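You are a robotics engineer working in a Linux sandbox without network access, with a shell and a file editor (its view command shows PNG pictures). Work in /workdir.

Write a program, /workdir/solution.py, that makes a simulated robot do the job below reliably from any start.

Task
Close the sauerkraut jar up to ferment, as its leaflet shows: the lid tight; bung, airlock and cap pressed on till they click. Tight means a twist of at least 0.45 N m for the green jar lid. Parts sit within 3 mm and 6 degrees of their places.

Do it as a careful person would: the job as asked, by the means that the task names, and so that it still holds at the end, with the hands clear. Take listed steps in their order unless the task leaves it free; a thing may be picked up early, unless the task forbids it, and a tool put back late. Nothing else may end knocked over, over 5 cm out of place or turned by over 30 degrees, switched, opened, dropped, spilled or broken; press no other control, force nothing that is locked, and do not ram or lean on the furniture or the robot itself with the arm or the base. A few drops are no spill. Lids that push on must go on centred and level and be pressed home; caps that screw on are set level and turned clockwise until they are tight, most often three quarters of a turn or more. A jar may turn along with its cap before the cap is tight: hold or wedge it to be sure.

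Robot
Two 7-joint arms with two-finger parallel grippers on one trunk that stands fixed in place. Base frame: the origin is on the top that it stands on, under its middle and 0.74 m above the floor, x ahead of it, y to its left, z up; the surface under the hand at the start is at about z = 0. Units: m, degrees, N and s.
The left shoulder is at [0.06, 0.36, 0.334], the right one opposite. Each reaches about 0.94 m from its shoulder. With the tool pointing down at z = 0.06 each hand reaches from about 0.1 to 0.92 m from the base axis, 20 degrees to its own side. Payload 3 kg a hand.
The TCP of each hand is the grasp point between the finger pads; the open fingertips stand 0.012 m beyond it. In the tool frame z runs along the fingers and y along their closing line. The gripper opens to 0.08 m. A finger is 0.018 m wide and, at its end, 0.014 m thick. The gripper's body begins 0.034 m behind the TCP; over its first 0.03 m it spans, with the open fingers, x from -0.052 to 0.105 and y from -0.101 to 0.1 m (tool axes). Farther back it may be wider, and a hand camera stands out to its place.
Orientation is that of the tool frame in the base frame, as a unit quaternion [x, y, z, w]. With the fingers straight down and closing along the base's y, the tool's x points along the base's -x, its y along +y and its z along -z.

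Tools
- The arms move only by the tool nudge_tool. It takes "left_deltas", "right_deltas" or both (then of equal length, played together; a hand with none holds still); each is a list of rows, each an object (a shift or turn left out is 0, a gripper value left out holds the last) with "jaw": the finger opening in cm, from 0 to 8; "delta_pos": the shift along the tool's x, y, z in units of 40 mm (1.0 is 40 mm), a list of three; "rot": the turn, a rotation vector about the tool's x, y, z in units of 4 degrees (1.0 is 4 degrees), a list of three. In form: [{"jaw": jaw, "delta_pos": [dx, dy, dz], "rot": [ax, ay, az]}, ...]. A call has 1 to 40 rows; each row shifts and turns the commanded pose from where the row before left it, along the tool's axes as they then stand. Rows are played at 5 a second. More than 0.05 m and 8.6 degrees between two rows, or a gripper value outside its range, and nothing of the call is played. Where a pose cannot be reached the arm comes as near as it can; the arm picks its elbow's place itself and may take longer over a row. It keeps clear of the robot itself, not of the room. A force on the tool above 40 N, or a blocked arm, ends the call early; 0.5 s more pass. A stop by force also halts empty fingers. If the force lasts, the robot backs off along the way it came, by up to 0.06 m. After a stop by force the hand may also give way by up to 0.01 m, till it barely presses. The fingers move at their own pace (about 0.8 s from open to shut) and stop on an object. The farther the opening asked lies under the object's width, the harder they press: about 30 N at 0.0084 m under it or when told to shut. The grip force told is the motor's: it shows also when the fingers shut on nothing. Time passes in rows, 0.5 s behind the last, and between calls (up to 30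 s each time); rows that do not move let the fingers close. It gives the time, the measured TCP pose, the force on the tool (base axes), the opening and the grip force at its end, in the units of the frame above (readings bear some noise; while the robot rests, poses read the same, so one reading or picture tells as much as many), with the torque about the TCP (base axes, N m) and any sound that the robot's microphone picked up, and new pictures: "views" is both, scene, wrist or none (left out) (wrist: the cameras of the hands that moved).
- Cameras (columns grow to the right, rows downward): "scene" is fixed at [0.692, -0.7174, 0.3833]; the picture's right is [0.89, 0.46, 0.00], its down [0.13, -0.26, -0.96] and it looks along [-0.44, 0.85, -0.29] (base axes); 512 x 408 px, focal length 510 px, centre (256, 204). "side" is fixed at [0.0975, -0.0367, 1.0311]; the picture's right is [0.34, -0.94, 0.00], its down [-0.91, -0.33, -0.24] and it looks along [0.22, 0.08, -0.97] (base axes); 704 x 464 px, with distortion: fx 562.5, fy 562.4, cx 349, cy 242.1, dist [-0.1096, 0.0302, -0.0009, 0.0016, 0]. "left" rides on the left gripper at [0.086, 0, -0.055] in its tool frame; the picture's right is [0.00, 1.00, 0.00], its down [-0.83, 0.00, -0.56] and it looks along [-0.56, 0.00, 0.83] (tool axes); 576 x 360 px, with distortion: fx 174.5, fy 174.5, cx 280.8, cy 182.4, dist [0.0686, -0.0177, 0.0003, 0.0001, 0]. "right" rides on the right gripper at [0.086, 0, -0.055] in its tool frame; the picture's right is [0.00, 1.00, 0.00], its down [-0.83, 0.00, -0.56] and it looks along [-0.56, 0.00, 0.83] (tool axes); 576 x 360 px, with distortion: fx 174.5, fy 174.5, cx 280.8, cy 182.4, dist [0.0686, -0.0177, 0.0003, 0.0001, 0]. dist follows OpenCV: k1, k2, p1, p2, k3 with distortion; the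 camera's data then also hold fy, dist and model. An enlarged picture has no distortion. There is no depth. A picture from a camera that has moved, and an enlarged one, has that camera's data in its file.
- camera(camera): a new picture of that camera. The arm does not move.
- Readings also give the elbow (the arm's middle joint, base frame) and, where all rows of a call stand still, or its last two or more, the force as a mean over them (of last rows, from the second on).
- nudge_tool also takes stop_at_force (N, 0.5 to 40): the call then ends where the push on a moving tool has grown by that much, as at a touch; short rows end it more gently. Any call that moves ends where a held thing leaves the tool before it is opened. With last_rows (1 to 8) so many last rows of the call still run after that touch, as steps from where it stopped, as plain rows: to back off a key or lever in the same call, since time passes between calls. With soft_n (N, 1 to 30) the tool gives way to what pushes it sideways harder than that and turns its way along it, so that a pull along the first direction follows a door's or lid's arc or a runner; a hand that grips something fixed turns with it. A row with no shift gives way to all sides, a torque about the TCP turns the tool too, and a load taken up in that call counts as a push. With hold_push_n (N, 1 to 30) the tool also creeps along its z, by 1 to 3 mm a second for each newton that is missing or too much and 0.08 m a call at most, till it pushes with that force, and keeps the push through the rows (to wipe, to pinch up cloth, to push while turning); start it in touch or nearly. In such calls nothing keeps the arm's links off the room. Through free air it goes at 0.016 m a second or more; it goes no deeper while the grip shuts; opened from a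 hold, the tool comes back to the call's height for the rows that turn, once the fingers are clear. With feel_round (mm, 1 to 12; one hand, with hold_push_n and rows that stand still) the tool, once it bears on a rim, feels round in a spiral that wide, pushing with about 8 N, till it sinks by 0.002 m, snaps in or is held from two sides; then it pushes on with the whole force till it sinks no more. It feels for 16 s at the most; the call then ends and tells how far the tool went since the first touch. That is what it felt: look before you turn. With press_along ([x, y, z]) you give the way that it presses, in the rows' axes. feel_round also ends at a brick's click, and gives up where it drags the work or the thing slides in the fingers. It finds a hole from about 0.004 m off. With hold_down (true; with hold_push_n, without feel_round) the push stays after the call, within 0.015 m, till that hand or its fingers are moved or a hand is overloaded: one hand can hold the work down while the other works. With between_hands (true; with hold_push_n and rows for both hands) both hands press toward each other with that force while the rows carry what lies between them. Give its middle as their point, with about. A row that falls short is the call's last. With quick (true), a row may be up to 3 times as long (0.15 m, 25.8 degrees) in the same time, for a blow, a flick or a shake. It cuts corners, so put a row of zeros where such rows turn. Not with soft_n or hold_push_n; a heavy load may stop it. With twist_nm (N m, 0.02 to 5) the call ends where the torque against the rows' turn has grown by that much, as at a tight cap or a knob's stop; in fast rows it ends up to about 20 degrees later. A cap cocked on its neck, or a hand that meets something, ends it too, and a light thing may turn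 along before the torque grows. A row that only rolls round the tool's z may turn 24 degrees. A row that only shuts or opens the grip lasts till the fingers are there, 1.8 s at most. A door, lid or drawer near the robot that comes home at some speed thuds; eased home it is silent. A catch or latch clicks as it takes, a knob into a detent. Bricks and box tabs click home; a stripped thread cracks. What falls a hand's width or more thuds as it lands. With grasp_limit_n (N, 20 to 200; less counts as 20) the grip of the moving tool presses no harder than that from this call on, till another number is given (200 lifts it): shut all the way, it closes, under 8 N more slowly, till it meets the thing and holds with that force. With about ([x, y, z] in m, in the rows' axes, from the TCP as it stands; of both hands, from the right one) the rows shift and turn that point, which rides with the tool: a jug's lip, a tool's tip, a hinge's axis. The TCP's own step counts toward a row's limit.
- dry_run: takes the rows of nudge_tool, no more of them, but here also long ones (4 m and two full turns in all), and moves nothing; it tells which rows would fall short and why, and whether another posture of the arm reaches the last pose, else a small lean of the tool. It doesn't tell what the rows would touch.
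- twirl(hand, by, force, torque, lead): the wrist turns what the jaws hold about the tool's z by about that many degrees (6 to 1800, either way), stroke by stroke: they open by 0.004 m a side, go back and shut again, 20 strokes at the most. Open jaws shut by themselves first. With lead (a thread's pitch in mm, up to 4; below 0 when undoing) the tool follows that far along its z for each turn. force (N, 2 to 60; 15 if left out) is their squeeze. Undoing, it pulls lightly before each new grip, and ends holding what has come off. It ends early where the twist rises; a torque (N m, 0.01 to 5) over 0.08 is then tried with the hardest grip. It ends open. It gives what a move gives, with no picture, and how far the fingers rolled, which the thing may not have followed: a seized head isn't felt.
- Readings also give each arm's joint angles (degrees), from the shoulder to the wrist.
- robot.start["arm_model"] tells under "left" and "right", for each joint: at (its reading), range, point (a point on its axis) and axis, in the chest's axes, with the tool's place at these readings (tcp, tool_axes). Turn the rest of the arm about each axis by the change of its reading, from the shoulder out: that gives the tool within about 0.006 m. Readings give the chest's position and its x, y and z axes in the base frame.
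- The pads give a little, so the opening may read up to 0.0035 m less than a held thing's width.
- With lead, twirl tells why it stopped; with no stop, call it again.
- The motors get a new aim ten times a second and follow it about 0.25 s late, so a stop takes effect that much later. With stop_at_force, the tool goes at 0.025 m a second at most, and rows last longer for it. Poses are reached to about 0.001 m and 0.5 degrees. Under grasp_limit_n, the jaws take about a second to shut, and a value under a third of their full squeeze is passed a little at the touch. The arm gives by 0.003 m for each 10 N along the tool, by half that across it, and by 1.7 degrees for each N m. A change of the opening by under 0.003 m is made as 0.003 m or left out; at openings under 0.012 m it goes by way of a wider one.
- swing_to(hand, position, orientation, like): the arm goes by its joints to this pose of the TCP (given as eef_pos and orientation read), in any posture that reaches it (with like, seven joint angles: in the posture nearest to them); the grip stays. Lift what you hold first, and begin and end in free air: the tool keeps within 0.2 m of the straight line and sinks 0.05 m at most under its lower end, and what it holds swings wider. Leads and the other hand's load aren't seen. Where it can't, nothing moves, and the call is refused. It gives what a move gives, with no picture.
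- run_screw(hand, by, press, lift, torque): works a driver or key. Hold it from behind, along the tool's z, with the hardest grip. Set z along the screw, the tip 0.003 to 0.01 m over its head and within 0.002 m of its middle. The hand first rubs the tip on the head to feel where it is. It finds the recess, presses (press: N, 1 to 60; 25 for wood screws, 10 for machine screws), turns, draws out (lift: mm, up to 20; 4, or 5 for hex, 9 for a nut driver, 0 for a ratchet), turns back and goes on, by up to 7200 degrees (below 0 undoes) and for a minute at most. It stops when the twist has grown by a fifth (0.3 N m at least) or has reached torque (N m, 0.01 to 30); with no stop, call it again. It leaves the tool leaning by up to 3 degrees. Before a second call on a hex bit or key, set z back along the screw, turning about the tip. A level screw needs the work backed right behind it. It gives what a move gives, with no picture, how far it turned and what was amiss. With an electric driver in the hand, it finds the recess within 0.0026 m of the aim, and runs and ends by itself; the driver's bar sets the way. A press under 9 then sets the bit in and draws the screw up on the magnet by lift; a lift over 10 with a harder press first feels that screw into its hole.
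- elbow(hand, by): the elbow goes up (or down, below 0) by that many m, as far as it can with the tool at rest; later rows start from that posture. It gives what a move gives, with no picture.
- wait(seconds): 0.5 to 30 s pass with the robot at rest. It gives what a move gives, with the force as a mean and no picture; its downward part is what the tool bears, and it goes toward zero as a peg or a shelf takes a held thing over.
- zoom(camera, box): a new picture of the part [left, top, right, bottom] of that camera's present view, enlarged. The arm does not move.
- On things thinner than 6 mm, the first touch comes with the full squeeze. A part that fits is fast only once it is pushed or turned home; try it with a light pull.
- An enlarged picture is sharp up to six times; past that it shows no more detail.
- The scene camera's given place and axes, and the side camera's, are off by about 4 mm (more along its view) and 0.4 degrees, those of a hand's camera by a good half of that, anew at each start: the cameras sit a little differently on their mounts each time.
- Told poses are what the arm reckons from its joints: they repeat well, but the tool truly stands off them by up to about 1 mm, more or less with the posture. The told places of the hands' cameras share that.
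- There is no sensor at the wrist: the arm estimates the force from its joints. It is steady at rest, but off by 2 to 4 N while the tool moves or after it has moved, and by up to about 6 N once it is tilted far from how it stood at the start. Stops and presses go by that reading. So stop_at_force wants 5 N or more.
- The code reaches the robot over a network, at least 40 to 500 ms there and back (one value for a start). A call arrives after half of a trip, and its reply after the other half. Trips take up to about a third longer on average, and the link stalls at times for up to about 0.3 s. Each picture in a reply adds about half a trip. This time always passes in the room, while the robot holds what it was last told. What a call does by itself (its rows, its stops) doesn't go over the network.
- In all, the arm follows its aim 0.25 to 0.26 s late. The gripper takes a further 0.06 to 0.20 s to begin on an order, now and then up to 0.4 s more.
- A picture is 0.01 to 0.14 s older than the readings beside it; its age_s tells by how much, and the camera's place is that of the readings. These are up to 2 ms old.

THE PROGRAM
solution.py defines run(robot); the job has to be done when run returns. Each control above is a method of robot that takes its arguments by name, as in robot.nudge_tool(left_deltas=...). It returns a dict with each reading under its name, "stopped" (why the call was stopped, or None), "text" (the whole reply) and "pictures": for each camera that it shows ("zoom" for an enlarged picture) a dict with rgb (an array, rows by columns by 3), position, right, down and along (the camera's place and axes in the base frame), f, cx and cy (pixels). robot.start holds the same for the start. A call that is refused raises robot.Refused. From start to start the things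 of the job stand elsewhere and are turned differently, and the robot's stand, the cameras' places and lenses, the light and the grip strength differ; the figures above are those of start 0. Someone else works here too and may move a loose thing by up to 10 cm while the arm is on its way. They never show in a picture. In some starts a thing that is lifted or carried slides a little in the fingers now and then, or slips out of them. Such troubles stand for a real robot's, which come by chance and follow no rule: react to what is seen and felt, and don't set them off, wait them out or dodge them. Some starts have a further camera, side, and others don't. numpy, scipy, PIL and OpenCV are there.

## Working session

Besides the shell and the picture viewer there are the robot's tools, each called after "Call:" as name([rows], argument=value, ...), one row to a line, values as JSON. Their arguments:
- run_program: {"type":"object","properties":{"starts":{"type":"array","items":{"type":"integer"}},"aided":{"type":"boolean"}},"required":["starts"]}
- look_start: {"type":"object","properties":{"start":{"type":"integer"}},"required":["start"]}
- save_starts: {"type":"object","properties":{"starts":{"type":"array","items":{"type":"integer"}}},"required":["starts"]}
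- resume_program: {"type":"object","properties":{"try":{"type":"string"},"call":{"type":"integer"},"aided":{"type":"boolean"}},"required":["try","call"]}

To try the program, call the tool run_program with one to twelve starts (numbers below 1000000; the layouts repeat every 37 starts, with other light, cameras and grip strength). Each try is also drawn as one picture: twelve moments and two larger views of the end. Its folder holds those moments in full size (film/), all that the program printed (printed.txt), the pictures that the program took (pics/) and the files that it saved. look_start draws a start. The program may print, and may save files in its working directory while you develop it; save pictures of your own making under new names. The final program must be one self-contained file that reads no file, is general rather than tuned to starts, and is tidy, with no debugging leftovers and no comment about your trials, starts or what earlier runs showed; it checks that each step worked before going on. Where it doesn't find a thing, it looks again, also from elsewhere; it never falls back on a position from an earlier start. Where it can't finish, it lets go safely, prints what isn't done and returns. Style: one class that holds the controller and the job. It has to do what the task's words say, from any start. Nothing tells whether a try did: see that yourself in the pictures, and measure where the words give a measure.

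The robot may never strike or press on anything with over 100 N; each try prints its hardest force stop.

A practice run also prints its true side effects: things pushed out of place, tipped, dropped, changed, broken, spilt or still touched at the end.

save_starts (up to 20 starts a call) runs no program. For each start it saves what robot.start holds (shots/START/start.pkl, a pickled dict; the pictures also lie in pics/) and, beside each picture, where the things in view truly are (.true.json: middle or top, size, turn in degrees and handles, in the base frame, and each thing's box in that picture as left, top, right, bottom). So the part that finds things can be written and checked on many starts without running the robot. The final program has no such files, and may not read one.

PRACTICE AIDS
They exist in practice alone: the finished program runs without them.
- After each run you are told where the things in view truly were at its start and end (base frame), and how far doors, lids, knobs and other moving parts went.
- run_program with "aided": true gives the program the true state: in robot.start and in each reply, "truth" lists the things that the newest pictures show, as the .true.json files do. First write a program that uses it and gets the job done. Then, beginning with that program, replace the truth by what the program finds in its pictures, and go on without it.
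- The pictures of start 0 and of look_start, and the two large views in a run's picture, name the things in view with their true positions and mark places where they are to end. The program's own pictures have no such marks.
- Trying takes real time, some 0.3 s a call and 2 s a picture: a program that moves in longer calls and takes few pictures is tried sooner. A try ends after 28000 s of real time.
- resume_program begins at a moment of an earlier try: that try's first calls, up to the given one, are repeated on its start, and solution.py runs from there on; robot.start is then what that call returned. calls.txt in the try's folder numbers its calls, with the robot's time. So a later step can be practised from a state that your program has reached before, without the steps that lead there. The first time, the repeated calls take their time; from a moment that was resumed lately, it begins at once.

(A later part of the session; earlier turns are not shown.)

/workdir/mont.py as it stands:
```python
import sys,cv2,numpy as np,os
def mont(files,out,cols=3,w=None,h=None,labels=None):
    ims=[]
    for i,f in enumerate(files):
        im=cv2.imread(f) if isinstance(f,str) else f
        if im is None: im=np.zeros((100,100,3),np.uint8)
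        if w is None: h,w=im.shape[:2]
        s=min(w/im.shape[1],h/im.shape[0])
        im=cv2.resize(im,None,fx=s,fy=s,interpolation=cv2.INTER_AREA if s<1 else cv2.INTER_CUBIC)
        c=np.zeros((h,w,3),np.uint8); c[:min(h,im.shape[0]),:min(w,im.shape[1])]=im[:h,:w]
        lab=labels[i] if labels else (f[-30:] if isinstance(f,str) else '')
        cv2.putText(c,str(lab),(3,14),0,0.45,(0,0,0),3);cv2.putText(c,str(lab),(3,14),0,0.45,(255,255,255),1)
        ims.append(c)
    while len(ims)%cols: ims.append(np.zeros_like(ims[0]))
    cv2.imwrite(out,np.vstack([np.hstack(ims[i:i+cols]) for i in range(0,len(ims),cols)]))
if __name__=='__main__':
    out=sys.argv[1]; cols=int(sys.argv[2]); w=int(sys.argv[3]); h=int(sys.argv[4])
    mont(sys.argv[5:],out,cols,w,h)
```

View /workdir/m.png

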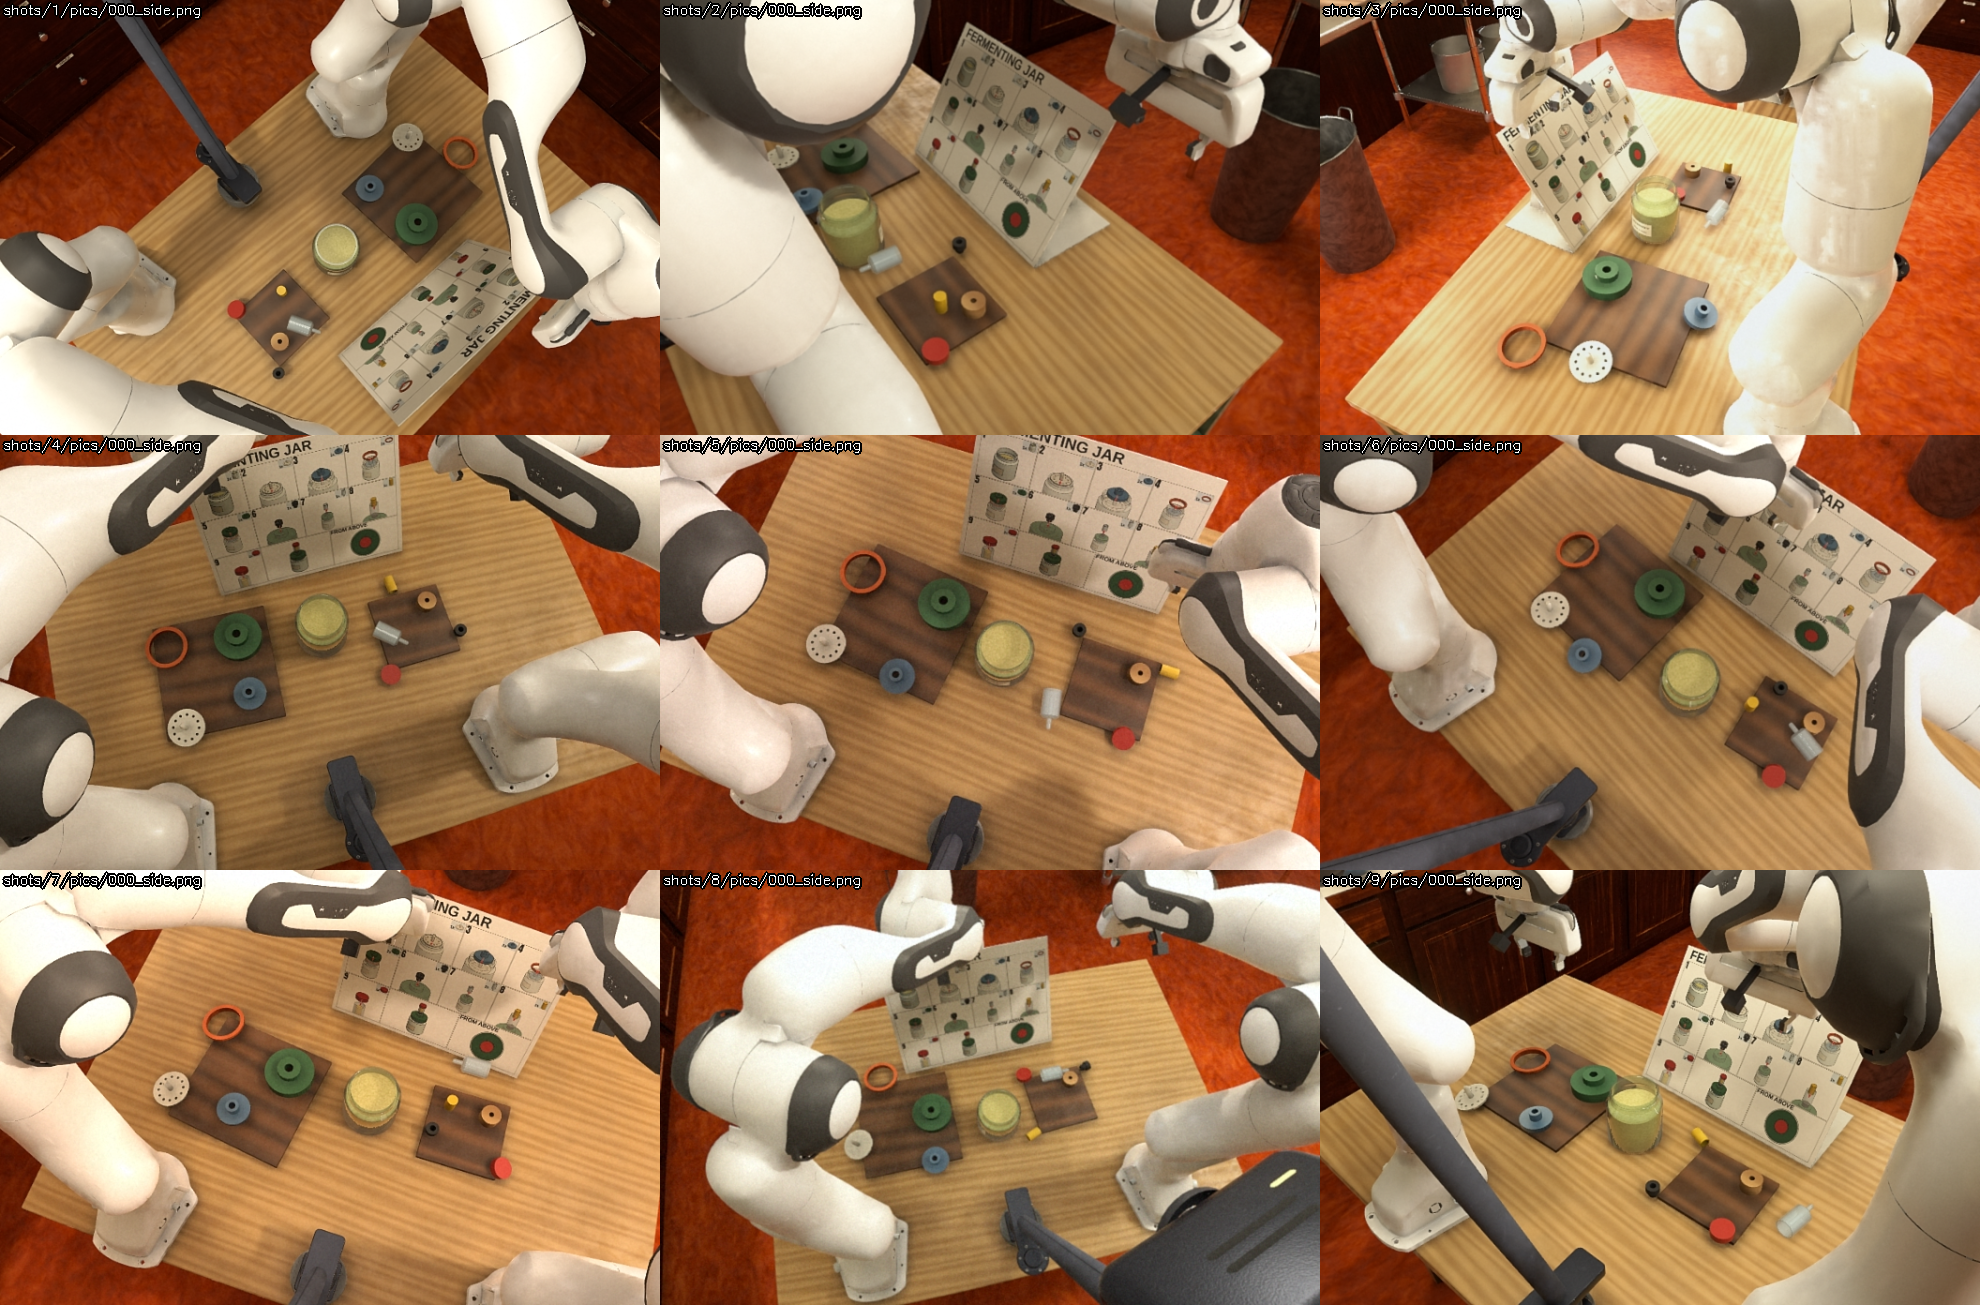

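```bash
cd /workdir; cat > t1.py <<'E'
import json,glob,pickle,numpy as np
names=['sauerkraut jar','cabbage guard','stoneware weight','jar seal','green jar lid','rubber bung','airlock body','airlock bell','airlock cap','fermenting jar leaflet']
print(names)
for s in range(37):
    T={}
    for f in glob.glob(f'shots/{s}/pics/*.true.json'):
        for th in json.load(open(f))['things']: T[th['name']]=th
    st=pickle.load(open(f'shots/{s}/start.pkl','rb'))
    print(s,' | '.join('%3d %4d %2d t%d'%(T[n]['centre'][0]*1000,T[n]['centre'][1]*1000,T[n]['centre'][2]*1000,T[n]['tilt']) if n in T else 'none' for n in names), len(st['pictures']), np.round(st['arm_model']['left']['point'][0],3), st['chest position'])
E
python3 t1.py
cat > solution.py <<'E'
import numpy as np, cv2, pickle
from scipy.spatial.transform import Rotation as Rot
def run(robot):
    st=robot.start
    def go(hand,p,R,cur):
        p0=np.array(cur[hand+'_eef_pos']);R0=Rot.from_quat(cur[hand+'_orientation'])
        d=np.array(p)-p0; rv=(R0.inv()*R).as_rotvec()
        n=int(max(np.linalg.norm(d)/0.04,np.degrees(np.linalg.norm(rv))/8,1))+1
        rows=[];Rc=R0
        for i in range(n):
            rows.append({'delta_pos':list(Rc.inv().apply(d/n)/0.04),'rot':list(np.degrees(rv/n)/4)})
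            Rc=Rc*Rot.from_rotvec(rv/n)
        r=robot.nudge_tool(**{hand+'_deltas':rows},views='wrist')
        print(r['text'])
        return r
    down=Rot.from_quat([0,1,0,0])
    r=go('left',[0.45,0.35,0.37],down,st)
    r=go('right',[0.40,0.0,0.30],Rot.from_euler('y',-15,degrees=True)*down,r)
    for b in ([100,40,480,280],[100,40,290,160],[290,40,480,160],[100,160,290,280],[290,160,480,280]):
        z=robot.zoom(camera='right',box=b); print(z['text'],z['pictures']['zoom']['rgb'].shape)
    for b in ([310,0,600,210],[320,0,460,110],[440,30,580,140],[310,70,450,180],[420,110,560,220]):
        z=robot.zoom(camera='side',box=b); print(z['text'],z['pictures']['zoom']['rgb'].shape)
E
```

```text
['sauerkraut jar', 'cabbage guard', 'stoneware weight', 'jar seal', 'green jar lid', 'rubber bung', 'airlock body', 'airlock bell', 'airlock cap', 'fermenting jar leaflet']
0 292   11 59 t0 | 318  400 23 t8 | 263  258 24 t0 | 472  357 12 t9 | 401  204 28 t0 | 376 -142 22 t0 | 384 -282 24 t101 | 319  -80 10 t89 | 292 -272 14 t21 | 617  -19 133 t0 4 [0.06 0.36 0.  ] [-0.0, -0.0002, 0.3342]
1 284   55 59 t0 | 196  396 27 t0 | 227  227 24 t0 | 318  462 11 t7 | 369  242 28 t0 | 394 -231 13 t0 | 361 -117 27 t90 | 264  -99 27 t0 | 221 -205 13 t19 | 566   97 133 t0 4 [0.06 0.36 0.  ] [-0.0001, -0.0001, 0.3341]
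2 249   63 59 t0 | 239  399 27 t0 | 224  225 24 t0 | 433  446 11 t8 | 352  305 28 t0 | 399  -61 13 t0 | 260  -10 18 t90 | 294 -155 27 t0 | 239 -221 16 t0 | 580   29 133 t0 4 [0.06 0.36 0.  ] [0.0, -0.0001, 0.3339]
3 411  -15 59 t0 | 384  360 25 t12 | 234  184 22 t14 | 515  379 11 t7 | 438  176 28 t0 | 292 -215 22 t0 | 292  -86 21 t75 | 316 -283 18 t0 | 401 -129 16 t0 | 622  -87 133 t0 4 [0.06 0.36 0.  ] [0.0, -0.0001, 0.3339]
4 345  -45 59 t0 | 227  281 27 t0 | 258  135 24 t0 | 406  283 15 t0 | 383  129 28 t0 | 264 -330 13 t0 | 292 -183 27 t90 | 409 -222 10 t89 | 216 -158 11 t14 | 584  -68 133 t0 4 [0.06 0.36 0.  ] [0.0, 0.0, 0.334]
5 341   25 59 t0 | 258  362 27 t0 | 242  204 24 t0 | 418  346 15 t0 | 405  168 28 t0 | 442  -97 13 t0 | 277  -90 18 t90 | 422 -288 10 t89 | 269 -237 14 t22 | 623  -27 133 t0 4 [0.06 0.36 0.  ] [0.0, 0.0001, 0.3339]
6 322   -8 59 t0 | 257  306 27 t0 | 234  183 21 t13 | 390  361 13 t10 | 430  165 28 t0 | 440 -138 22 t0 | 392 -230 27 t90 | 378 -117 27 t0 | 307 -234 15 t26 | 623   14 133 t0 4 [0.06 0.36 0.  ] [-0.0002, 0.0, 0.3342]
7 341    4 59 t0 | 260  408 23 t8 | 256  263 24 t0 | 433  356 12 t9 | 363  181 28 t0 | 332 -125 22 t0 | 494 -169 18 t91 | 397 -148 27 t0 | 300 -274 14 t23 | 618  -71 133 t0 4 [0.06 0.36 0.  ] [0.0001, -0.0001, 0.334]
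8 271   -9 59 t0 | 288  361 25 t11 | 202  169 24 t0 | 463  275 12 t9 | 327  155 28 t0 | 373 -278 12 t90 | 367 -190 27 t90 | 217  -89 10 t89 | 385 -108 12 t15 | 565   -1 133 t0 4 [0.06 0.36 0.  ] [0.0002, 0.0001, 0.3341]
9 373  171 59 t0 | 232  513 25 t12 | 272  346 24 t0 | 396  500 15 t0 | 424  326 28 t0 | 278   52 13 t0 | 381 -182 18 t90 | 441   61 10 t89 | 280  -93 16 t0 | 612   60 133 t0 4 [0.06 0.36 0.  ] [0.0001, -0.0001, 0.334]
10 302 -108 59 t0 | 274  188 27 t0 | 296  304 15 t0 | 462  195 15 t0 | 335   61 28 t0 | 348 -221 22 t0 | 373 -368 26 t89 | 430 -249 27 t0 | 297 -313 16 t0 | 590 -167 133 t0 4 [0.06 0.36 0.  ] [-0.0001, -0.0001, 0.334]
11 339  -33 59 t0 | 314  269 27 t0 | 182  184 21 t12 | 430  302 13 t10 | 389  136 28 t0 | 212 -220 22 t0 | 250  -74 18 t90 | 345 -230 27 t0 | 250 -284 16 t0 | 590  -58 133 t0 4 [0.06 0.36 0.  ] [-0.0001, -0.0001, 0.3339]
12 339   93 59 t0 | 258  445 27 t0 | 223  280 20 t11 | 467  471 12 t8 | 417  321 28 t0 | 330  -11 22 t0 | 399  -91 27 t91 | 421 -194 18 t0 | 271  -20 12 t17 | 627   33 133 t0 4 [0.06 0.36 0.  ] [0.0, -0.0001, 0.3341]
13 324    7 59 t0 | 254  306 27 t0 | 245  188 24 t0 | 419  308 15 t0 | 351  164 28 t0 | 262 -125 11 t68 | 485  -84 18 t90 | 396 -284 18 t0 | 291 -184 16 t0 | 613   12 133 t0 4 [0.06 0.36 0.  ] [0.0, -0.0001, 0.3339]
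14 332   91 59 t0 | 232  474 24 t9 | 263  308 24 t0 | 456  420 12 t9 | 373  262 28 t0 | 268  -63 22 t0 | 420 -281 18 t90 | 227    4 18 t0 | 345  -55 16 t0 | 580  117 133 t0 4 [0.06 0.36 0.  ] [-0.0002, -0.0001, 0.334]
15 347   14 59 t0 | 255  278 27 t0 | 305  163 24 t0 | 460  302 15 t0 | 430  165 28 t0 | 375 -195 22 t0 | 427  -78 18 t90 | 306  -98 18 t0 | 291 -218 16 t0 | 625   52 133 t0 4 [0.06 0.36 0.  ] [0.0001, -0.0, 0.3339]
16 321   18 59 t0 | 214  278 27 t0 | 220  167 24 t0 | 422  354 13 t10 | 379  193 28 t0 | 321 -185 22 t0 | 357 -373 18 t90 | 397 -157 18 t0 | 297 -116 14 t22 | 583   21 133 t0 4 [0.06 0.36 0.  ] [0.0, -0.0001, 0.334]
17 326   82 59 t0 | 236  407 25 t11 | 278  290 24 t0 | 424  457 15 t0 | 426  289 28 t0 | 262  -83 13 t0 | 354  -55 27 t90 | 286  -19 27 t0 | 323 -161 16 t0 | 628  211 133 t0 4 [0.06 0.36 0.  ] [-0.0001, -0.0001, 0.334]
18 239   53 59 t0 | 192  386 27 t0 | 214  223 24 t0 | 308  410 15 t0 | 360  257 28 t0 | 227 -134 22 t0 | 360 -133 27 t90 | 265  -79 27 t0 | 257 -183 16 t0 | 572   30 133 t0 4 [0.06 0.36 0.  ] [-0.0, -0.0004, 0.3342]
19 262    2 59 t0 | 200  288 27 t0 | 185  165 24 t0 | 360  335 15 t0 | 359  169 28 t0 | 383 -144 22 t0 | 377 -339 18 t90 | 275  -84 10 t89 | 256 -197 16 t0 | 558   45 133 t0 4 [0.06 0.36 0.  ] [-0.0001, -0.0001, 0.3342]
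20 352   57 59 t0 | 296  432 24 t10 | 319  229 24 t0 | 475  365 15 t0 | 430  236 28 t0 | 432 -187 22 t0 | 364 -234 24 t101 | 257  -98 10 t89 | 440  -65 12 t15 | 641   28 133 t0 4 [0.06 0.36 0.  ] [-0.0001, 0.0001, 0.334]
21 324   -2 59 t0 | 265  324 27 t0 | 248  176 22 t14 | 429  336 15 t0 | 443  173 28 t0 | 448  -64 13 t180 | 368 -293 18 t90 | 370 -176 27 t0 | 281 -119 13 t20 | 629   22 133 t0 4 [0.06 0.36 0.  ] [-0.0002, 0.0001, 0.3339]
22 396  -13 59 t0 | 238  363 25 t12 | 262  208 24 t0 | 466  338 13 t10 | 400  158 28 t0 | 352 -124 22 t0 | 432 -210 26 t90 | 324 -284 10 t89 | 301 -202 16 t0 | 609   23 133 t0 4 [0.06 0.36 0.  ] [0.0, -0.0, 0.334]
23 238    2 59 t0 | 213  358 27 t0 | 180  164 21 t13 | 379  386 12 t8 | 391  244 28 t0 | 212 -148 13 t0 | 332 -170 27 t90 | 338 -288 10 t89 | 392 -220 13 t21 | 583  -11 133 t0 4 [0.06 0.36 0.  ] [0.0002, 0.0001, 0.3338]
24 330  116 59 t0 | 258  435 27 t0 | 229  280 21 t12 | 443  454 15 t0 | 382  283 28 t0 | 384 -184 13 t0 | 367    3 25 t101 | 426  -78 27 t0 | 297 -165 16 t0 | 638    7 133 t0 4 [0.06 0.36 0.  ] [0.0002, -0.0, 0.3339]
25 371  105 59 t0 | 272  432 27 t0 | 251  308 24 t0 | 428  412 15 t0 | 397  262 28 t0 | 445  -50 13 t0 | 466 -164 18 t90 | 344    4 27 t0 | 314  -93 16 t0 | 624   86 133 t0 4 [0.06 0.36 0.  ] [-0.0, 0.0001, 0.3341]
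26 406  -17 59 t0 | 261  362 27 t0 | 284  217 24 t0 | 442  337 15 t0 | 434  194 28 t0 | 346 -169 22 t0 | 433 -267 27 t90 | 416 -138 27 t0 | 339 -261 16 t0 | 639  -37 133 t0 4 [0.06 0.36 0.  ] [-0.0002, 0.0, 0.3339]
27 302    1 59 t0 | 411  411 18 t0 | 295  221 24 t0 | 430  290 15 t0 | 430  165 28 t0 | 375 -151 22 t0 | 456 -127 21 t73 | 262 -267 18 t0 | 282 -193 16 t0 | 628   -5 133 t0 4 [0.06 0.36 0.  ] [0.0, -0.0, 0.3341]
28 274  -40 59 t0 | 227  305 27 t0 | 148  152 24 t0 | 366  311 14 t12 | 274  158 28 t0 | 347 -329 13 t0 | 316 -118 18 t90 | 346 -238 18 t0 | 162 -160 14 t22 | 527  -42 133 t0 4 [0.06 0.36 0.  ] [-0.0002, -0.0001, 0.3338]
29 349   97 59 t0 | 292  472 23 t9 | 252  349 24 t0 | 487  458 11 t8 | 425  314 28 t0 | 298  -79 22 t0 | 416 -168 26 t90 | 271   15 10 t89 | 275 -158 13 t18 | 630  172 133 t0 4 [0.06 0.36 0.  ] [-0.0, 0.0, 0.3341]
30 333   46 59 t0 | 240  314 25 t12 | 312  212 24 t0 | 499  400 11 t8 | 437  217 28 t0 | 319 -140 22 t0 | 385 -342 18 t90 | 383  -30 10 t89 | 283 -225 12 t16 | 633   53 133 t0 4 [0.06 0.36 0.  ] [-0.0001, 0.0, 0.3338]
31 286  112 59 t0 | 238  432 27 t0 | 270  324 24 t0 | 362  462 15 t0 | 397  302 28 t0 | 320 -100 22 t0 | 309   41 18 t90 | 402 -211 10 t89 | 361  -24 13 t19 | 578   79 133 t0 4 [0.06 0.36 0.  ] [0.0, -0.0001, 0.3339]
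32 322   72 59 t0 | 255  323 27 t0 | 270  221 24 t0 | 409  388 15 t0 | 395  222 28 t0 | 429 -144 13 t0 | 287 -203 27 t90 | 317  -78 27 t0 | 224 -207 16 t0 | 583    5 133 t0 4 [0.06 0.36 0.  ] [-0.0, 0.0001, 0.3339]
33 261   49 59 t0 | 231  396 27 t0 | 216  295 24 t0 | 412  413 15 t0 | 394  253 28 t0 | 316 -143 22 t0 | 397 -215 26 t90 | 215 -138 18 t0 | 376  -66 12 t15 | 584  102 133 t0 4 [0.06 0.36 0.  ] [-0.0001, 0.0001, 0.3341]
34 340  157 59 t0 | 191  465 25 t12 | 223  332 24 t0 | 404  527 11 t7 | 363  343 28 t0 | 334   26 22 t0 | 358  -52 26 t104 | 288  -50 27 t0 | 317 -130 13 t19 | 576  107 133 t0 4 [0.06 0.36 0.  ] [-0.0001, 0.0002, 0.3341]
35 390  -30 59 t0 | 274  363 27 t0 | 238  203 24 t0 | 469  322 13 t11 | 397  171 28 t0 | 268 -126 13 t0 | 341 -181 27 t90 | 378 -256 27 t0 | 283 -233 12 t18 | 631  -12 133 t0 4 [0.06 0.36 0.  ] [-0.0, -0.0002, 0.334]
36 421   48 59 t0 | 253  397 27 t0 | 228  249 21 t13 | 514  388 11 t8 | 349  230 28 t0 | 287  -46 13 t0 | 559 -228 18 t90 | 352 -157 27 t0 | 291 -220 16 t0 | 618   66 133 t0 4 [0.06 0.36 0.  ] [0.0, 0.0, 0.3339]
```

Call:
run_program(starts=[0], aided=true)

```text
start 0: the program ran to its end; ended at 7 s after 12 calls; force stops 0; side effects: none; picture: runs/003_start0/film.png
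truly, at the start (base frame, m): sauerkraut jar middle [0.292, 0.011, 0.059], turned -55.0 degrees; cabbage guard middle [0.318, 0.4, 0.023], turned 99.0 degrees; stoneware weight middle [0.263, 0.258, 0.024], turned 61.0 degrees; jar seal middle [0.472, 0.357, 0.012], turned -106.0 degrees; airlock bell middle [0.319, -0.08, 0.01], turned 173.0 degrees; green jar lid middle [0.401, 0.204, 0.028], turned -136.0 degrees; rubber bung middle [0.376, -0.142, 0.022], turned 60.0 degrees; airlock body middle [0.384, -0.282, 0.024], turned -30.0 degrees; airlock cap middle [0.292, -0.272, 0.014], turned -176.0 degrees; fermenting jar leaflet middle [0.617, -0.019, 0.133], turned -97.0 degrees; airlock board middle [0.355, -0.19, 0.017], turned -90.0 degrees
truly, at the end (base frame, m): sauerkraut jar middle [0.292, 0.011, 0.059], turned -55.0 degrees; cabbage guard middle [0.318, 0.4, 0.023], turned 99.0 degrees; stoneware weight middle [0.263, 0.258, 0.024], turned 61.0 degrees; jar seal middle [0.472, 0.357, 0.012], turned -106.0 degrees; airlock bell middle [0.319, -0.08, 0.01], turned 173.0 degrees; green jar lid middle [0.401, 0.204, 0.028], turned -136.0 degrees; rubber bung middle [0.376, -0.142, 0.022], turned 60.0 degrees; airlock body middle [0.384, -0.282, 0.024], turned -30.0 degrees; airlock cap middle [0.292, -0.272, 0.014], turned -176.0 degrees; fermenting jar leaflet middle [0.617, -0.019, 0.133], turned -97.0 degrees; airlock board middle [0.355, -0.19, 0.017], turned -90.0 degrees; jar parts board middle [0.346, 0.247, 0.005], turned -95.0 degrees
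clock: 2.2
left_eef_pos: [0.4496, 0.3507, 0.3694]
left_orientation: [0.0, 1.0, -0.001, 0.002]
left_ft_force: [-0.1, 0.5, 0.2]
left_torque: [0.08, -0.33, -0.2]
left_opening: 0.08
left_grip_force: 0.0
left_joint angles: [4.6, -29.7, -2.9, 142.5, -1.4, 67.0, 2.7]
left_elbow: [-0.025, 0.371, 0.649]
right_eef_pos: [0.4817, -0.2388, 0.3583]
right_orientation: [0.001, 1.0, 0.0, -0.001]
right_ft_force: [0.0, 0.6, 0.7]
right_torque: [-0.09, 0.06, -0.04]
right_opening: 0.08
right_grip_force: 0.2
right_joint angles: [5.4, -20.3, 9.7, 135.9, 3.8, 64.3, 13.0]
right_elbow: [0.0257, -0.3489, 0.6591]
left joints allow a turn about the tool's z of: [270.0, -170.0]
chest position: [-0.0, -0.0002, 0.3342]
chest axes: [[1.0, 0.0001, 0.0], [-0.0001, 1.0, 0.0], [0.0, 0.0, 1.0]]
clock: 4.3
left_eef_pos: [0.4497, 0.3505, 0.3693]
left_orientation: [0.0, 1.0, 0.0, 0.0]
left_ft_force: [-0.1, 0.6, 0.4]
left_torque: [-0.04, -0.21, -0.21]
left_opening: 0.08
left_grip_force: 0.1
left_joint angles: [4.6, -29.6, -2.8, 142.4, -1.5, 67.1, 2.8]
left_elbow: [-0.0239, 0.3711, 0.6499]
right_eef_pos: [0.3995, 0.0005, 0.3007]
right_orientation: [0.0, 0.991, -0.001, 0.131]
right_ft_force: [0.6, -0.7, -1.6]
right_torque: [0.07, 0.07, 0.04]
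right_opening: 0.08
right_grip_force: 0.0
right_joint angles: [11.9, -13.9, 36.9, 139.2, -4.5, 42.1, 51.8]
right_elbow: [0.0382, -0.314, 0.657]
right joints allow a turn about the tool's z of: [100.0, -270.0]
chest position: [-0.0, -0.0002, 0.3342]
chest axes: [[1.0, 0.0, 0.0], [0.0, 1.0, 0.0], [0.0, 0.0, 1.0]]
1.54 times; it has an f, cx and cy of its own (358, 576, 3)
3.08 times; it has an f, cx and cy of its own (358, 576, 3)
3.08 times; it has an f, cx and cy of its own (358, 576, 3)
3.03 times; it has an f, cx and cy of its own (358, 576, 3)
3.03 times; it has an f, cx and cy of its own (358, 576, 3)
2.10 times; it has an f, cx and cy of its own (461, 704, 3)
4.02 times; it has an f, cx and cy of its own (461, 704, 3)
3.97 times; it has an f, cx and cy of its own (461, 704, 3)
4.11 times; it has an f, cx and cy of its own (461, 704, 3)
4.10 times; it has an f, cx and cy of its own (461, 704, 3)
```

```bash
cd /workdir; ls runs/003_start0 runs/003_start0/pics; cat runs/003_start0/calls.txt; cat runs/003_start0/pics/003*.json; python3 mont.py m.png 3 660 435 runs/003_start0/pics/*zoom*.png
```

```text
runs/003_start0:
calls.txt
film
film.png
pics
printed.txt
solution.py

runs/003_start0/pics:
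000_left.json
000_left.png
000_right.json
000_right.png
000_scene.json
000_scene.png
000_side.json
000_side.png
001_left.json
001_left.png
002_right.json
002_right.png
003_zoom.json
003_zoom.png
004_zoom.json
004_zoom.png
005_zoom.json
005_zoom.png
007_zoom.json
007_zoom.png
008_zoom.json
008_zoom.png
009_zoom.json
009_zoom.png
010_zoom.json
010_zoom.png
011_zoom.json
011_zoom.png
012_zoom.json
012_zoom.png
013_zoom.json
013_zoom.png
1 2.2 s nudge_tool
2 4.3 s nudge_tool
3 4.5 s zoom
4 4.8 s zoom
5 5.1 s zoom
6 5.3 s zoom
7 5.5 s zoom
8 5.7 s zoom
9 6.0 s zoom
10 6.2 s zoom
11 6.4 s zoom
12 6.6 s zoom
{"position": [0.3024, 0.0016, 0.3306], "right": [0.0002, 1.0, -0.001], "down": [0.652, 0.0007, 0.7582], "along": [0.7582, -0.0008, -0.652], "f": 268.0, "cx": 275.3, "cy": 211.3, "age_s": 0.024}
```

View /workdir/m.png

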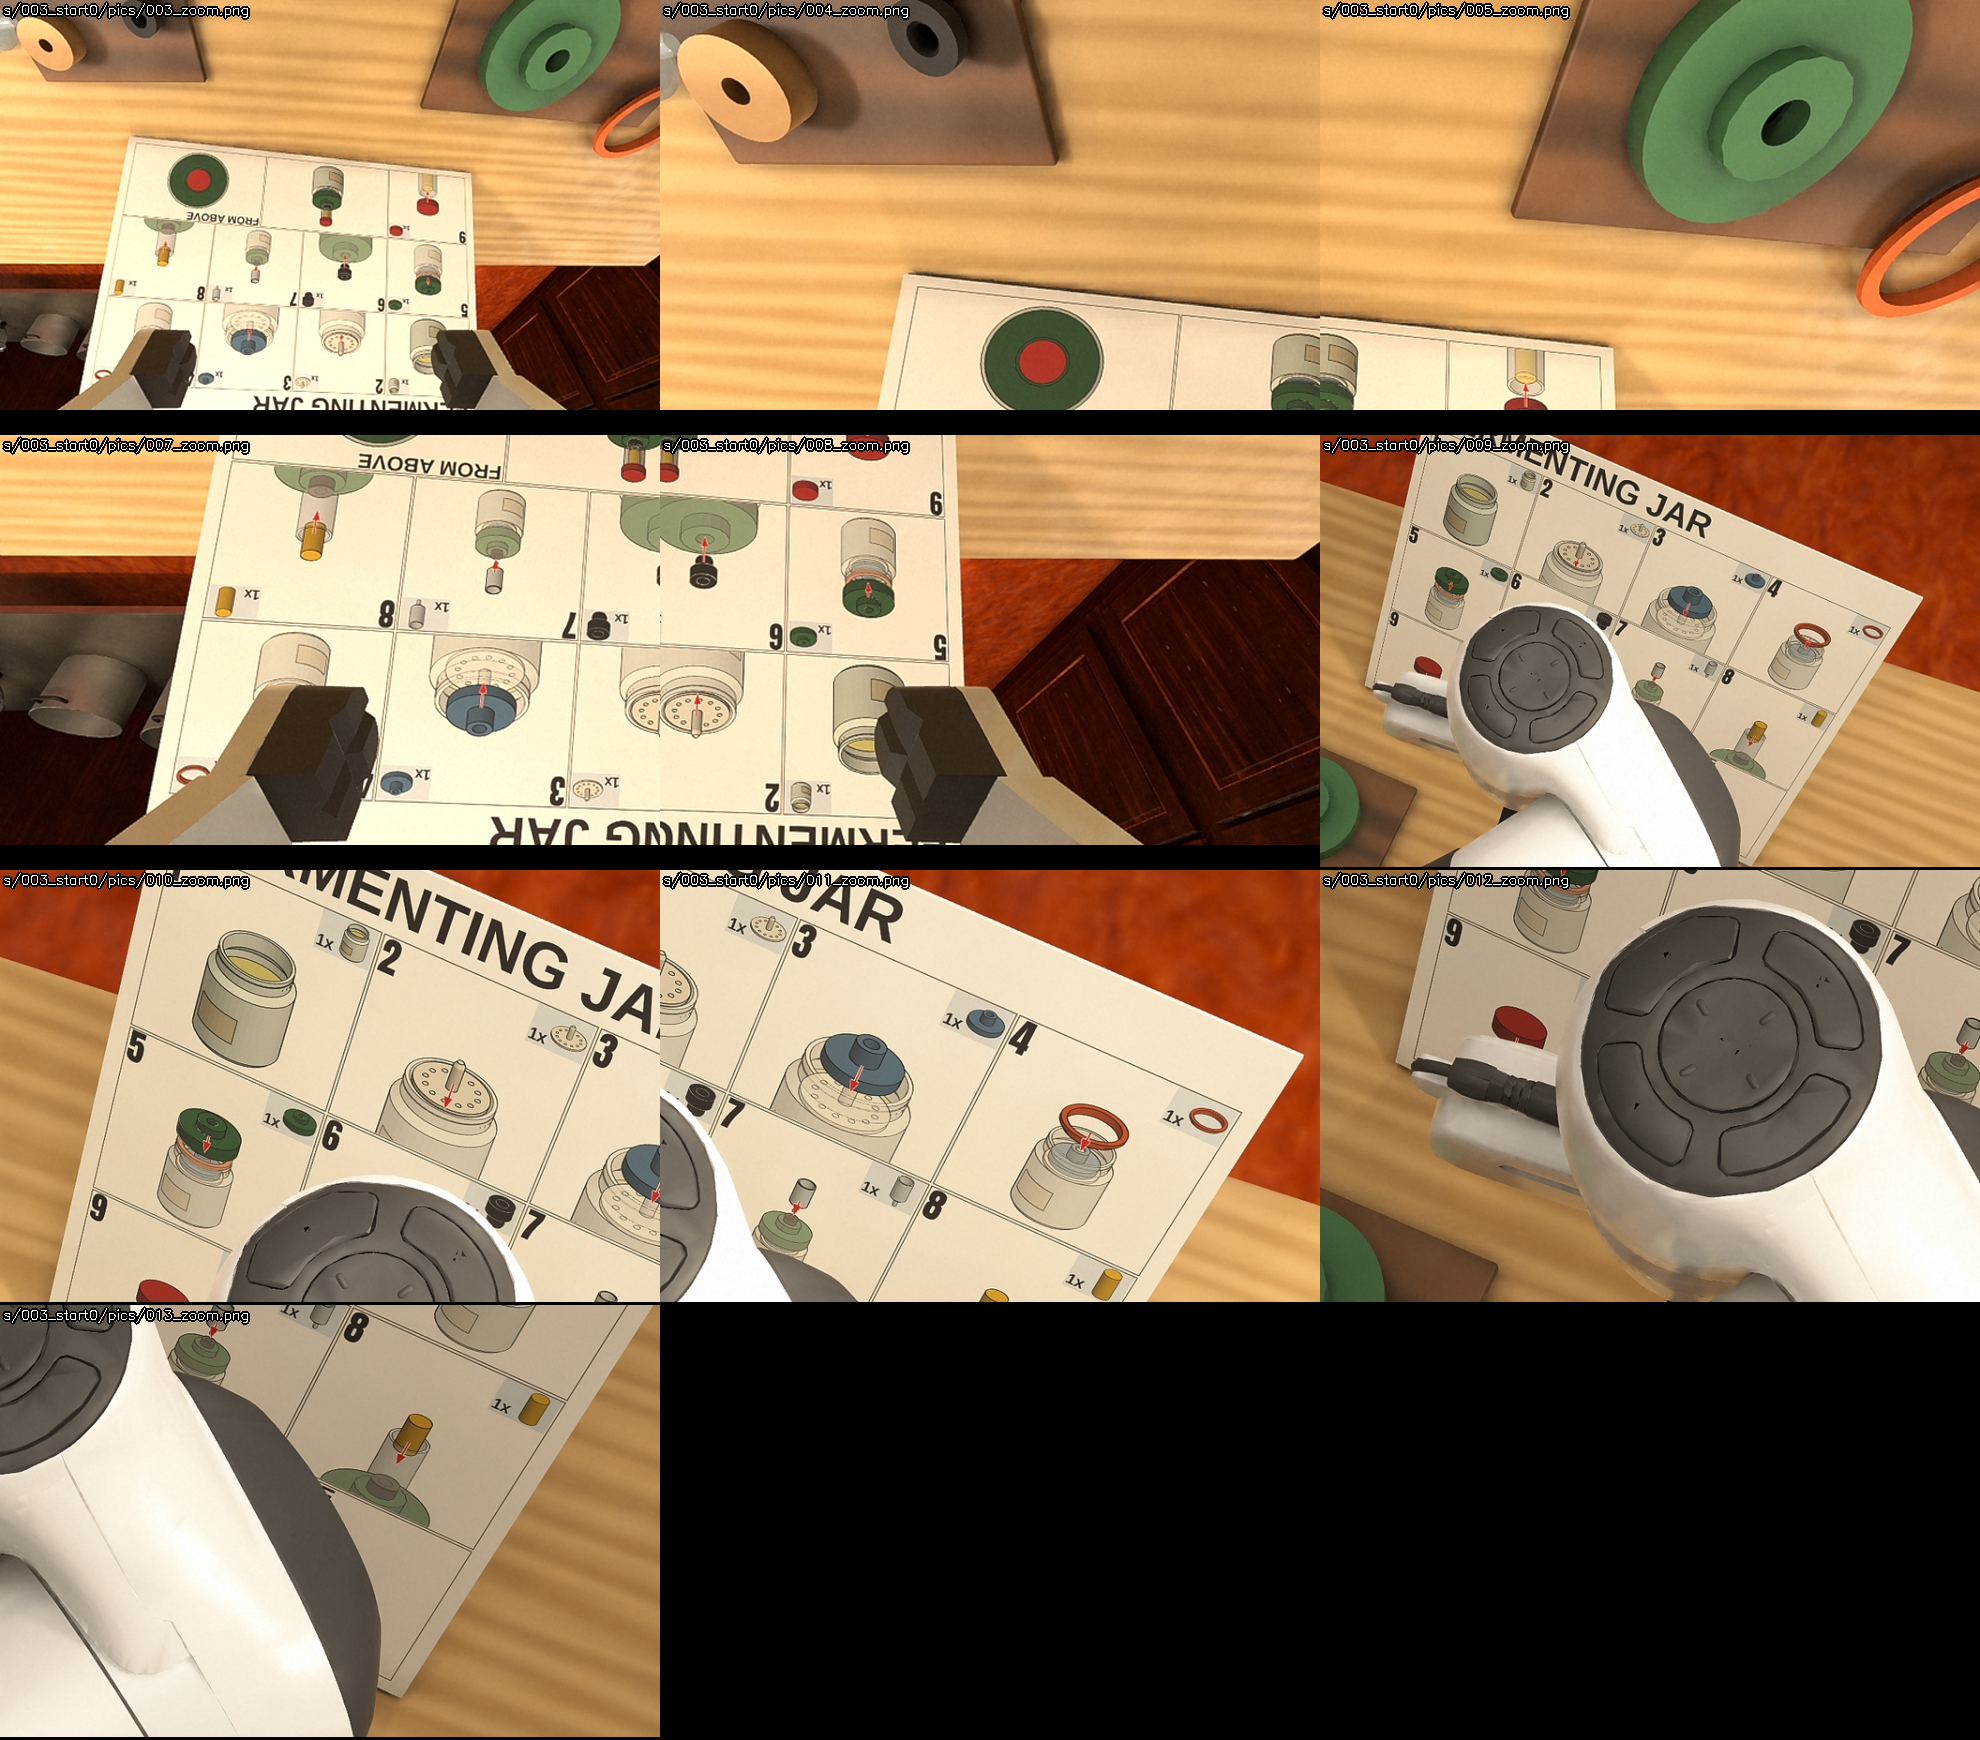

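```bash
cd /workdir; mkdir -p dev; cat > dev/lib0.py <<'E'
import numpy as np, cv2, pickle, json
from scipy.spatial.transform import Rotation as Rot
def unit(v):
    v=np.asarray(v,float); return v/np.linalg.norm(v)
def Rz(a): return Rot.from_euler('z',a,degrees=True).as_matrix()
def Ry(a): return Rot.from_euler('y',a,degrees=True).as_matrix()
def Rx(a): return Rot.from_euler('x',a,degrees=True).as_matrix()
DOWN=np.diag([-1.,1,-1])
CAM=np.array([0.086,0,-0.055])
class B:
    def __init__(s,robot):
        s.r=robot; s.last=robot.start; s.n=0; s.truth={}
        s.upd(robot.start)
    def upd(s,r):
        if 'left_eef_pos' in r: s.last=r
        for t in r.get('truth',[]) or []: s.truth[t['name']]=t
        return r
    def pose(s,h):
        return np.array(s.last[h+'_eef_pos']),Rot.from_quat(s.last[h+'_orientation']).as_matrix()
    def rows(s,h,p,R,step=0.04,ang=8,jaw=None):
        p0,R0=s.pose(h)
        if R is None: R=R0
        d=np.array(p)-p0; rv=Rot.from_matrix(R0.T@R).as_rotvec()
        n=int(max(np.linalg.norm(d)/step,np.degrees(np.linalg.norm(rv))/ang,0))+1
        rows=[];Rc=R0
        for i in range(n):
            rows.append({'delta_pos':[float(x) for x in Rc.T@(d/n)/0.04],'rot':[float(x) for x in np.degrees(rv/n)/4]})
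            if jaw is not None: rows[-1]['jaw']=jaw*100
            Rc=Rc@Rot.from_rotvec(rv/n).as_matrix()
        return rows
    def go(s,h,p,R=None,step=0.04,ang=8,jaw=None,rest=0,**kw):
        rows=s.rows(h,p,R,step,ang,jaw)+[{'delta_pos':[0,0,0]}]*rest
        while rows:
            r=s.upd(s.r.nudge_tool(**{h+'_deltas':rows[:40]},**kw)); rows=rows[40:]
            if r['stopped']: break
        s.show(h,'go',p)
        return r
    def show(s,h,tag='',p=None):
        r=s.last
        print(tag,h,'t=%.1f'%r['clock'],'pos',r[h+'_eef_pos'],'err',None if p is None else np.round((np.array(r[h+'_eef_pos'])-p)*1000,1),'F',r[h+'_ft_force'],'T',r[h+'_torque'],'open',r[h+'_opening'],r[h+'_grip_force'],'q',r[h+'_joint angles'],'stop',r['stopped'],s.extra(r))
    def extra(s,r):
        return [l for l in r['text'].split('\n') if not l.startswith(('left_','right_','chest','clock','left joints','right joints','truth'))]
    def jaw(s,h,w,**kw):
        r=s.upd(s.r.nudge_tool(**{h+'_deltas':[{'jaw':w*100}]},**kw)); s.show(h,'jaw'); return r
    def campose(s,h):
        p,R=s.pose(h)
        ax=np.array([[0,1,0],[-0.8275,0,-0.5615],[-0.5615,0,0.8275]])
        return p+R@CAM, ax@R.T
    def zoom(s,h,target,rad,name):
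        c,A=s.campose(h); q=A@(np.array(target)-c)
        K=s.r.start['pictures'][h]; f=K['f']
        u=K['cx']+f*q[0]/q[2]; v=K['cy']+f*q[1]/q[2]
        H,W=K['rgb'].shape[:2]
        hh=max(f*rad/q[2]*np.linalg.norm(q)/q[2],H/12); ww=hh*W/H
        u=np.clip(u,ww,W-ww); v=np.clip(v,hh,H-hh)
        z=s.upd(s.r.zoom(camera=h,box=[int(u-ww),int(v-hh),int(u+ww),int(v+hh)]))
        pic=dict(z['pictures']['zoom']); pic['tool']=s.pose(h); pic['truth']=dict(s.truth)
        pickle.dump(pic,open(name+'.pkl','wb')); cv2.imwrite(name+'.png',pic['rgb'][:,:,::-1])
        return pic
    def aim(s,target,dist,az,el,off=0):
        """tool pose whose camera looks at target from elevation el, heading az; off: degrees the target lies above picture centre"""
        R=Rz(az)@Ry(-(90-el-34.2+off))@DOWN
        d=Rz(az)@np.array([np.cos(np.radians(el)),0,-np.sin(np.radians(el))])
        return np.array(target)-d*dist-R@CAM,R
E
cat > dev/e1.py <<'E'
def run(robot):
    b=B(robot)
    print(robot.start['truth'][0])
    b.go('left',[0.45,0.35,0.37],DOWN); b.go('right',[0.4,-0.3,0.35],DOWN)
    T=lambda n:np.array(b.truth[n]['centre'])
    for h,n,rad,views in [('left','cabbage guard',0.045,[(20,30),(20,80)]),('left','stoneware weight',0.04,[(-30,35),(0,80)]),('left','jar seal',0.055,[(20,35),(0,80)]),('left','green jar lid',0.06,[(-50,35),(-50,80)]),('left','sauerkraut jar',0.085,[(-80,10),(-80,40),(-80,85)])]:
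        for i,(az,el) in enumerate(views):
            p,R=b.aim(T(n),0.26 if 'sauer' in n else 0.2,az,el,off=20 if el>60 else 10)
            p[2]=max(p[2],0.14)
            b.go(h,[p[0],p[1],max(p[2],0.22)],R)
            b.go(h,p,R,rest=3)
            b.zoom(h,T(n),rad,'v_%s_%d'%(n.split()[-1],i))
            b.go(h,[p[0],p[1],max(p[2],0.22)],R)
    b.go('left',[0.4,0.4,0.35],DOWN)
    for h,n,rad,views in [('right','rubber bung',0.02,[(30,30),(30,80)]),('right','airlock body',0.045,[(0,85),(60,40)]),('right','airlock bell',0.025,[(60,60),(80,35)]),('right','airlock cap',0.03,[(40,30),(40,80)])]:
        for i,(az,el) in enumerate(views):
            p,R=b.aim(T(n),0.2,az,el,off=20 if el>60 else 10)
            p[2]=max(p[2],0.15)
            b.go(h,[p[0],p[1],max(p[2],0.22)],R)
            b.go(h,p,R,rest=3)
            b.zoom(h,T(n),rad,'v_%s_%d'%(n.split()[-1],i))
            b.go(h,[p[0],p[1],max(p[2],0.22)],R)
E
cat dev/lib0.py dev/e1.py > solution.py
```

```text
(no output)
```

Call:
run_program(starts=[0], aided=true)

```text
start 0: the program crashed; ended at 88 s after 74 calls; force stops 0; side effects: none; picture: runs/004_start0/film.png
truly, at the start (base frame, m): sauerkraut jar middle [0.292, 0.011, 0.059], turned -55.0 degrees; cabbage guard middle [0.318, 0.4, 0.023], turned 99.0 degrees; stoneware weight middle [0.263, 0.258, 0.024], turned 61.0 degrees; jar seal middle [0.472, 0.357, 0.012], turned -106.0 degrees; airlock bell middle [0.319, -0.08, 0.01], turned 173.0 degrees; green jar lid middle [0.401, 0.204, 0.028], turned -136.0 degrees; rubber bung middle [0.376, -0.142, 0.022], turned 60.0 degrees; airlock body middle [0.384, -0.282, 0.024], turned -30.0 degrees; airlock cap middle [0.292, -0.272, 0.014], turned -176.0 degrees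; fermenting jar leaflet middle [0.617, -0.019, 0.133], turned -97.0 degrees; airlock board middle [0.355, -0.19, 0.017], turned -90.0 degrees
truly, at the end (base frame, m): sauerkraut jar middle [0.292, 0.011, 0.059], turned -55.0 degrees; cabbage guard middle [0.318, 0.4, 0.023], turned 99.0 degrees; stoneware weight middle [0.263, 0.258, 0.024], turned 61.0 degrees; jar seal middle [0.472, 0.357, 0.012], turned -106.0 degrees; airlock bell middle [0.319, -0.08, 0.01], turned 173.0 degrees; green jar lid middle [0.401, 0.204, 0.028], turned -136.0 degrees; rubber bung middle [0.376, -0.142, 0.022], turned 60.0 degrees; airlock body middle [0.384, -0.282, 0.024], turned -30.0 degrees; airlock cap middle [0.292, -0.272, 0.014], turned -176.0 degrees; airlock board middle [0.355, -0.19, 0.017], turned -90.0 degrees; fermenting jar leaflet middle [0.617, -0.019, 0.133], turned -97.0 degrees; jar parts board middle [0.346, 0.247, 0.005], turned -95.0 degrees
01] open 0.08 0.0 q [-26.6, -74.6, 73.0, 155.4, 73.4, 80.4, -63.6] stop None []
go right t=80.3 pos [0.3142, -0.0887, 0.1501] err [-0.4 -1.   0.1] F [-0.3, 1.4, 0.3] T [-0.12, -0.07, 0.01] open 0.08 0.1 q [-27.8, -65.3, 85.5, 157.5, 81.8, 66.6, -65.7] stop None []
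go right t=81.5 pos [0.3143, -0.0872, 0.2202] err [-0.3  0.5  0.2] F [-1.5, 1.7, -0.7] T [-0.14, -0.2, -0.08] open 0.08 0.1 q [-24.1, -67.6, 72.3, 156.0, 70.2, 73.7, -61.9] stop None []
go right t=83.0 pos [0.3086, -0.1405, 0.2193] err [ 0.3  0.4 -0.7] F [-0.2, 1.5, 0.2] T [-0.04, 0.03, 0.17] open 0.08 0.0 q [-16.7, -62.5, 59.0, 172.7, 89.3, 69.6, -103.2] stop None []
go right t=84.6 pos [0.3072, -0.1412, 0.1504] err [-1.1 -0.3  0.4] F [-0.4, 0.5, -0.5] T [0.1, -0.18, 0.15] open 0.08 0.0 q [-24.3, -53.0, 75.0, 172.4, 104.5, 63.4, -113.3] stop None []
go right t=85.9 pos [0.309, -0.1405, 0.2198] err [ 0.7  0.4 -0.2] F [0.0, 0.4, -0.4] T [0.13, -0.15, 0.06] open 0.08 0.1 q [-17.2, -62.2, 58.8, 172.4, 88.7, 70.1, -102.4] stop None []
go right t=86.7 pos [0.3068, -0.148, 0.22] err [ 69.4 169.8   0. ] F [0.1, 1.0, 0.1] T [0.07, -0.07, 0.03] open 0.08 0.1 q [-18.3, -66.4, 59.6, 173.7, 89.8, 73.3, -101.4] stop None ['right hand out of reach, approached as far as the arm can: row 1 (row 1: joint 4 at its end (1 is at the shoulder); short by 0.024 m and 5.0 degrees)']
go right t=87.6 pos [0.3068, -0.1479, 0.22] err [ 69.4 169.9  70. ] F [0.2, 1.1, 0.4] T [0.02, -0.05, 0.04] open 0.08 0.1 q [-18.3, -66.3, 59.6, 173.7, 89.8, 73.3, -101.5] stop None ['right hand out of reach, approached as far as the arm can: row 1 (row 1: joint 4 at its end (1 is at the shoulder); short by 0.039 m and 8.0 degrees)']
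Traceback (most recent call last):
  File "solution.py", line 85, in run
    b.zoom(h,T(n),rad,'v_%s_%d'%(n.split()[-1],i))
    ~~~~~~^^^^^^^^^^^^^^^^^^^^^^^^^^^^^^^^^^^^^^^^
  File "solution.py", line 56, in zoom
    z=s.upd(s.r.zoom(camera=h,box=[int(u-ww),int(v-hh),int(u+ww),int(v+hh)]))
            ~~~~~~~~^^^^^^^^^^^^^^^^^^^^^^^^^^^^^^^^^^^^^^^^^^^^^^^^^^^^^^^^
Refused: -184 is not a number from 0 to 576
```

```bash
cd /workdir; ls runs/*/
```

```text
runs/003_start0/:
calls.txt
film
film.png
pics
printed.txt
solution.py

runs/004_start0/:
calls.txt
film
film.png
pics
printed.txt
solution.py
v_bell_0.pkl
v_bell_0.png
v_bell_1.pkl
v_bell_1.png
v_body_0.pkl
v_body_0.png
v_body_1.pkl
v_body_1.png
v_bung_0.pkl
v_bung_0.png
v_bung_1.pkl
v_bung_1.png
v_guard_0.pkl
v_guard_0.png
v_guard_1.pkl
v_guard_1.png
v_jar_0.pkl
v_jar_0.png
v_jar_1.pkl
v_jar_1.png
v_jar_2.pkl
v_jar_2.png
v_lid_0.pkl
v_lid_0.png
v_lid_1.pkl
v_lid_1.png
v_seal_0.pkl
v_seal_0.png
v_seal_1.pkl
v_seal_1.png
v_weight_0.pkl
v_weight_0.png
v_weight_1.pkl
v_weight_1.png
```

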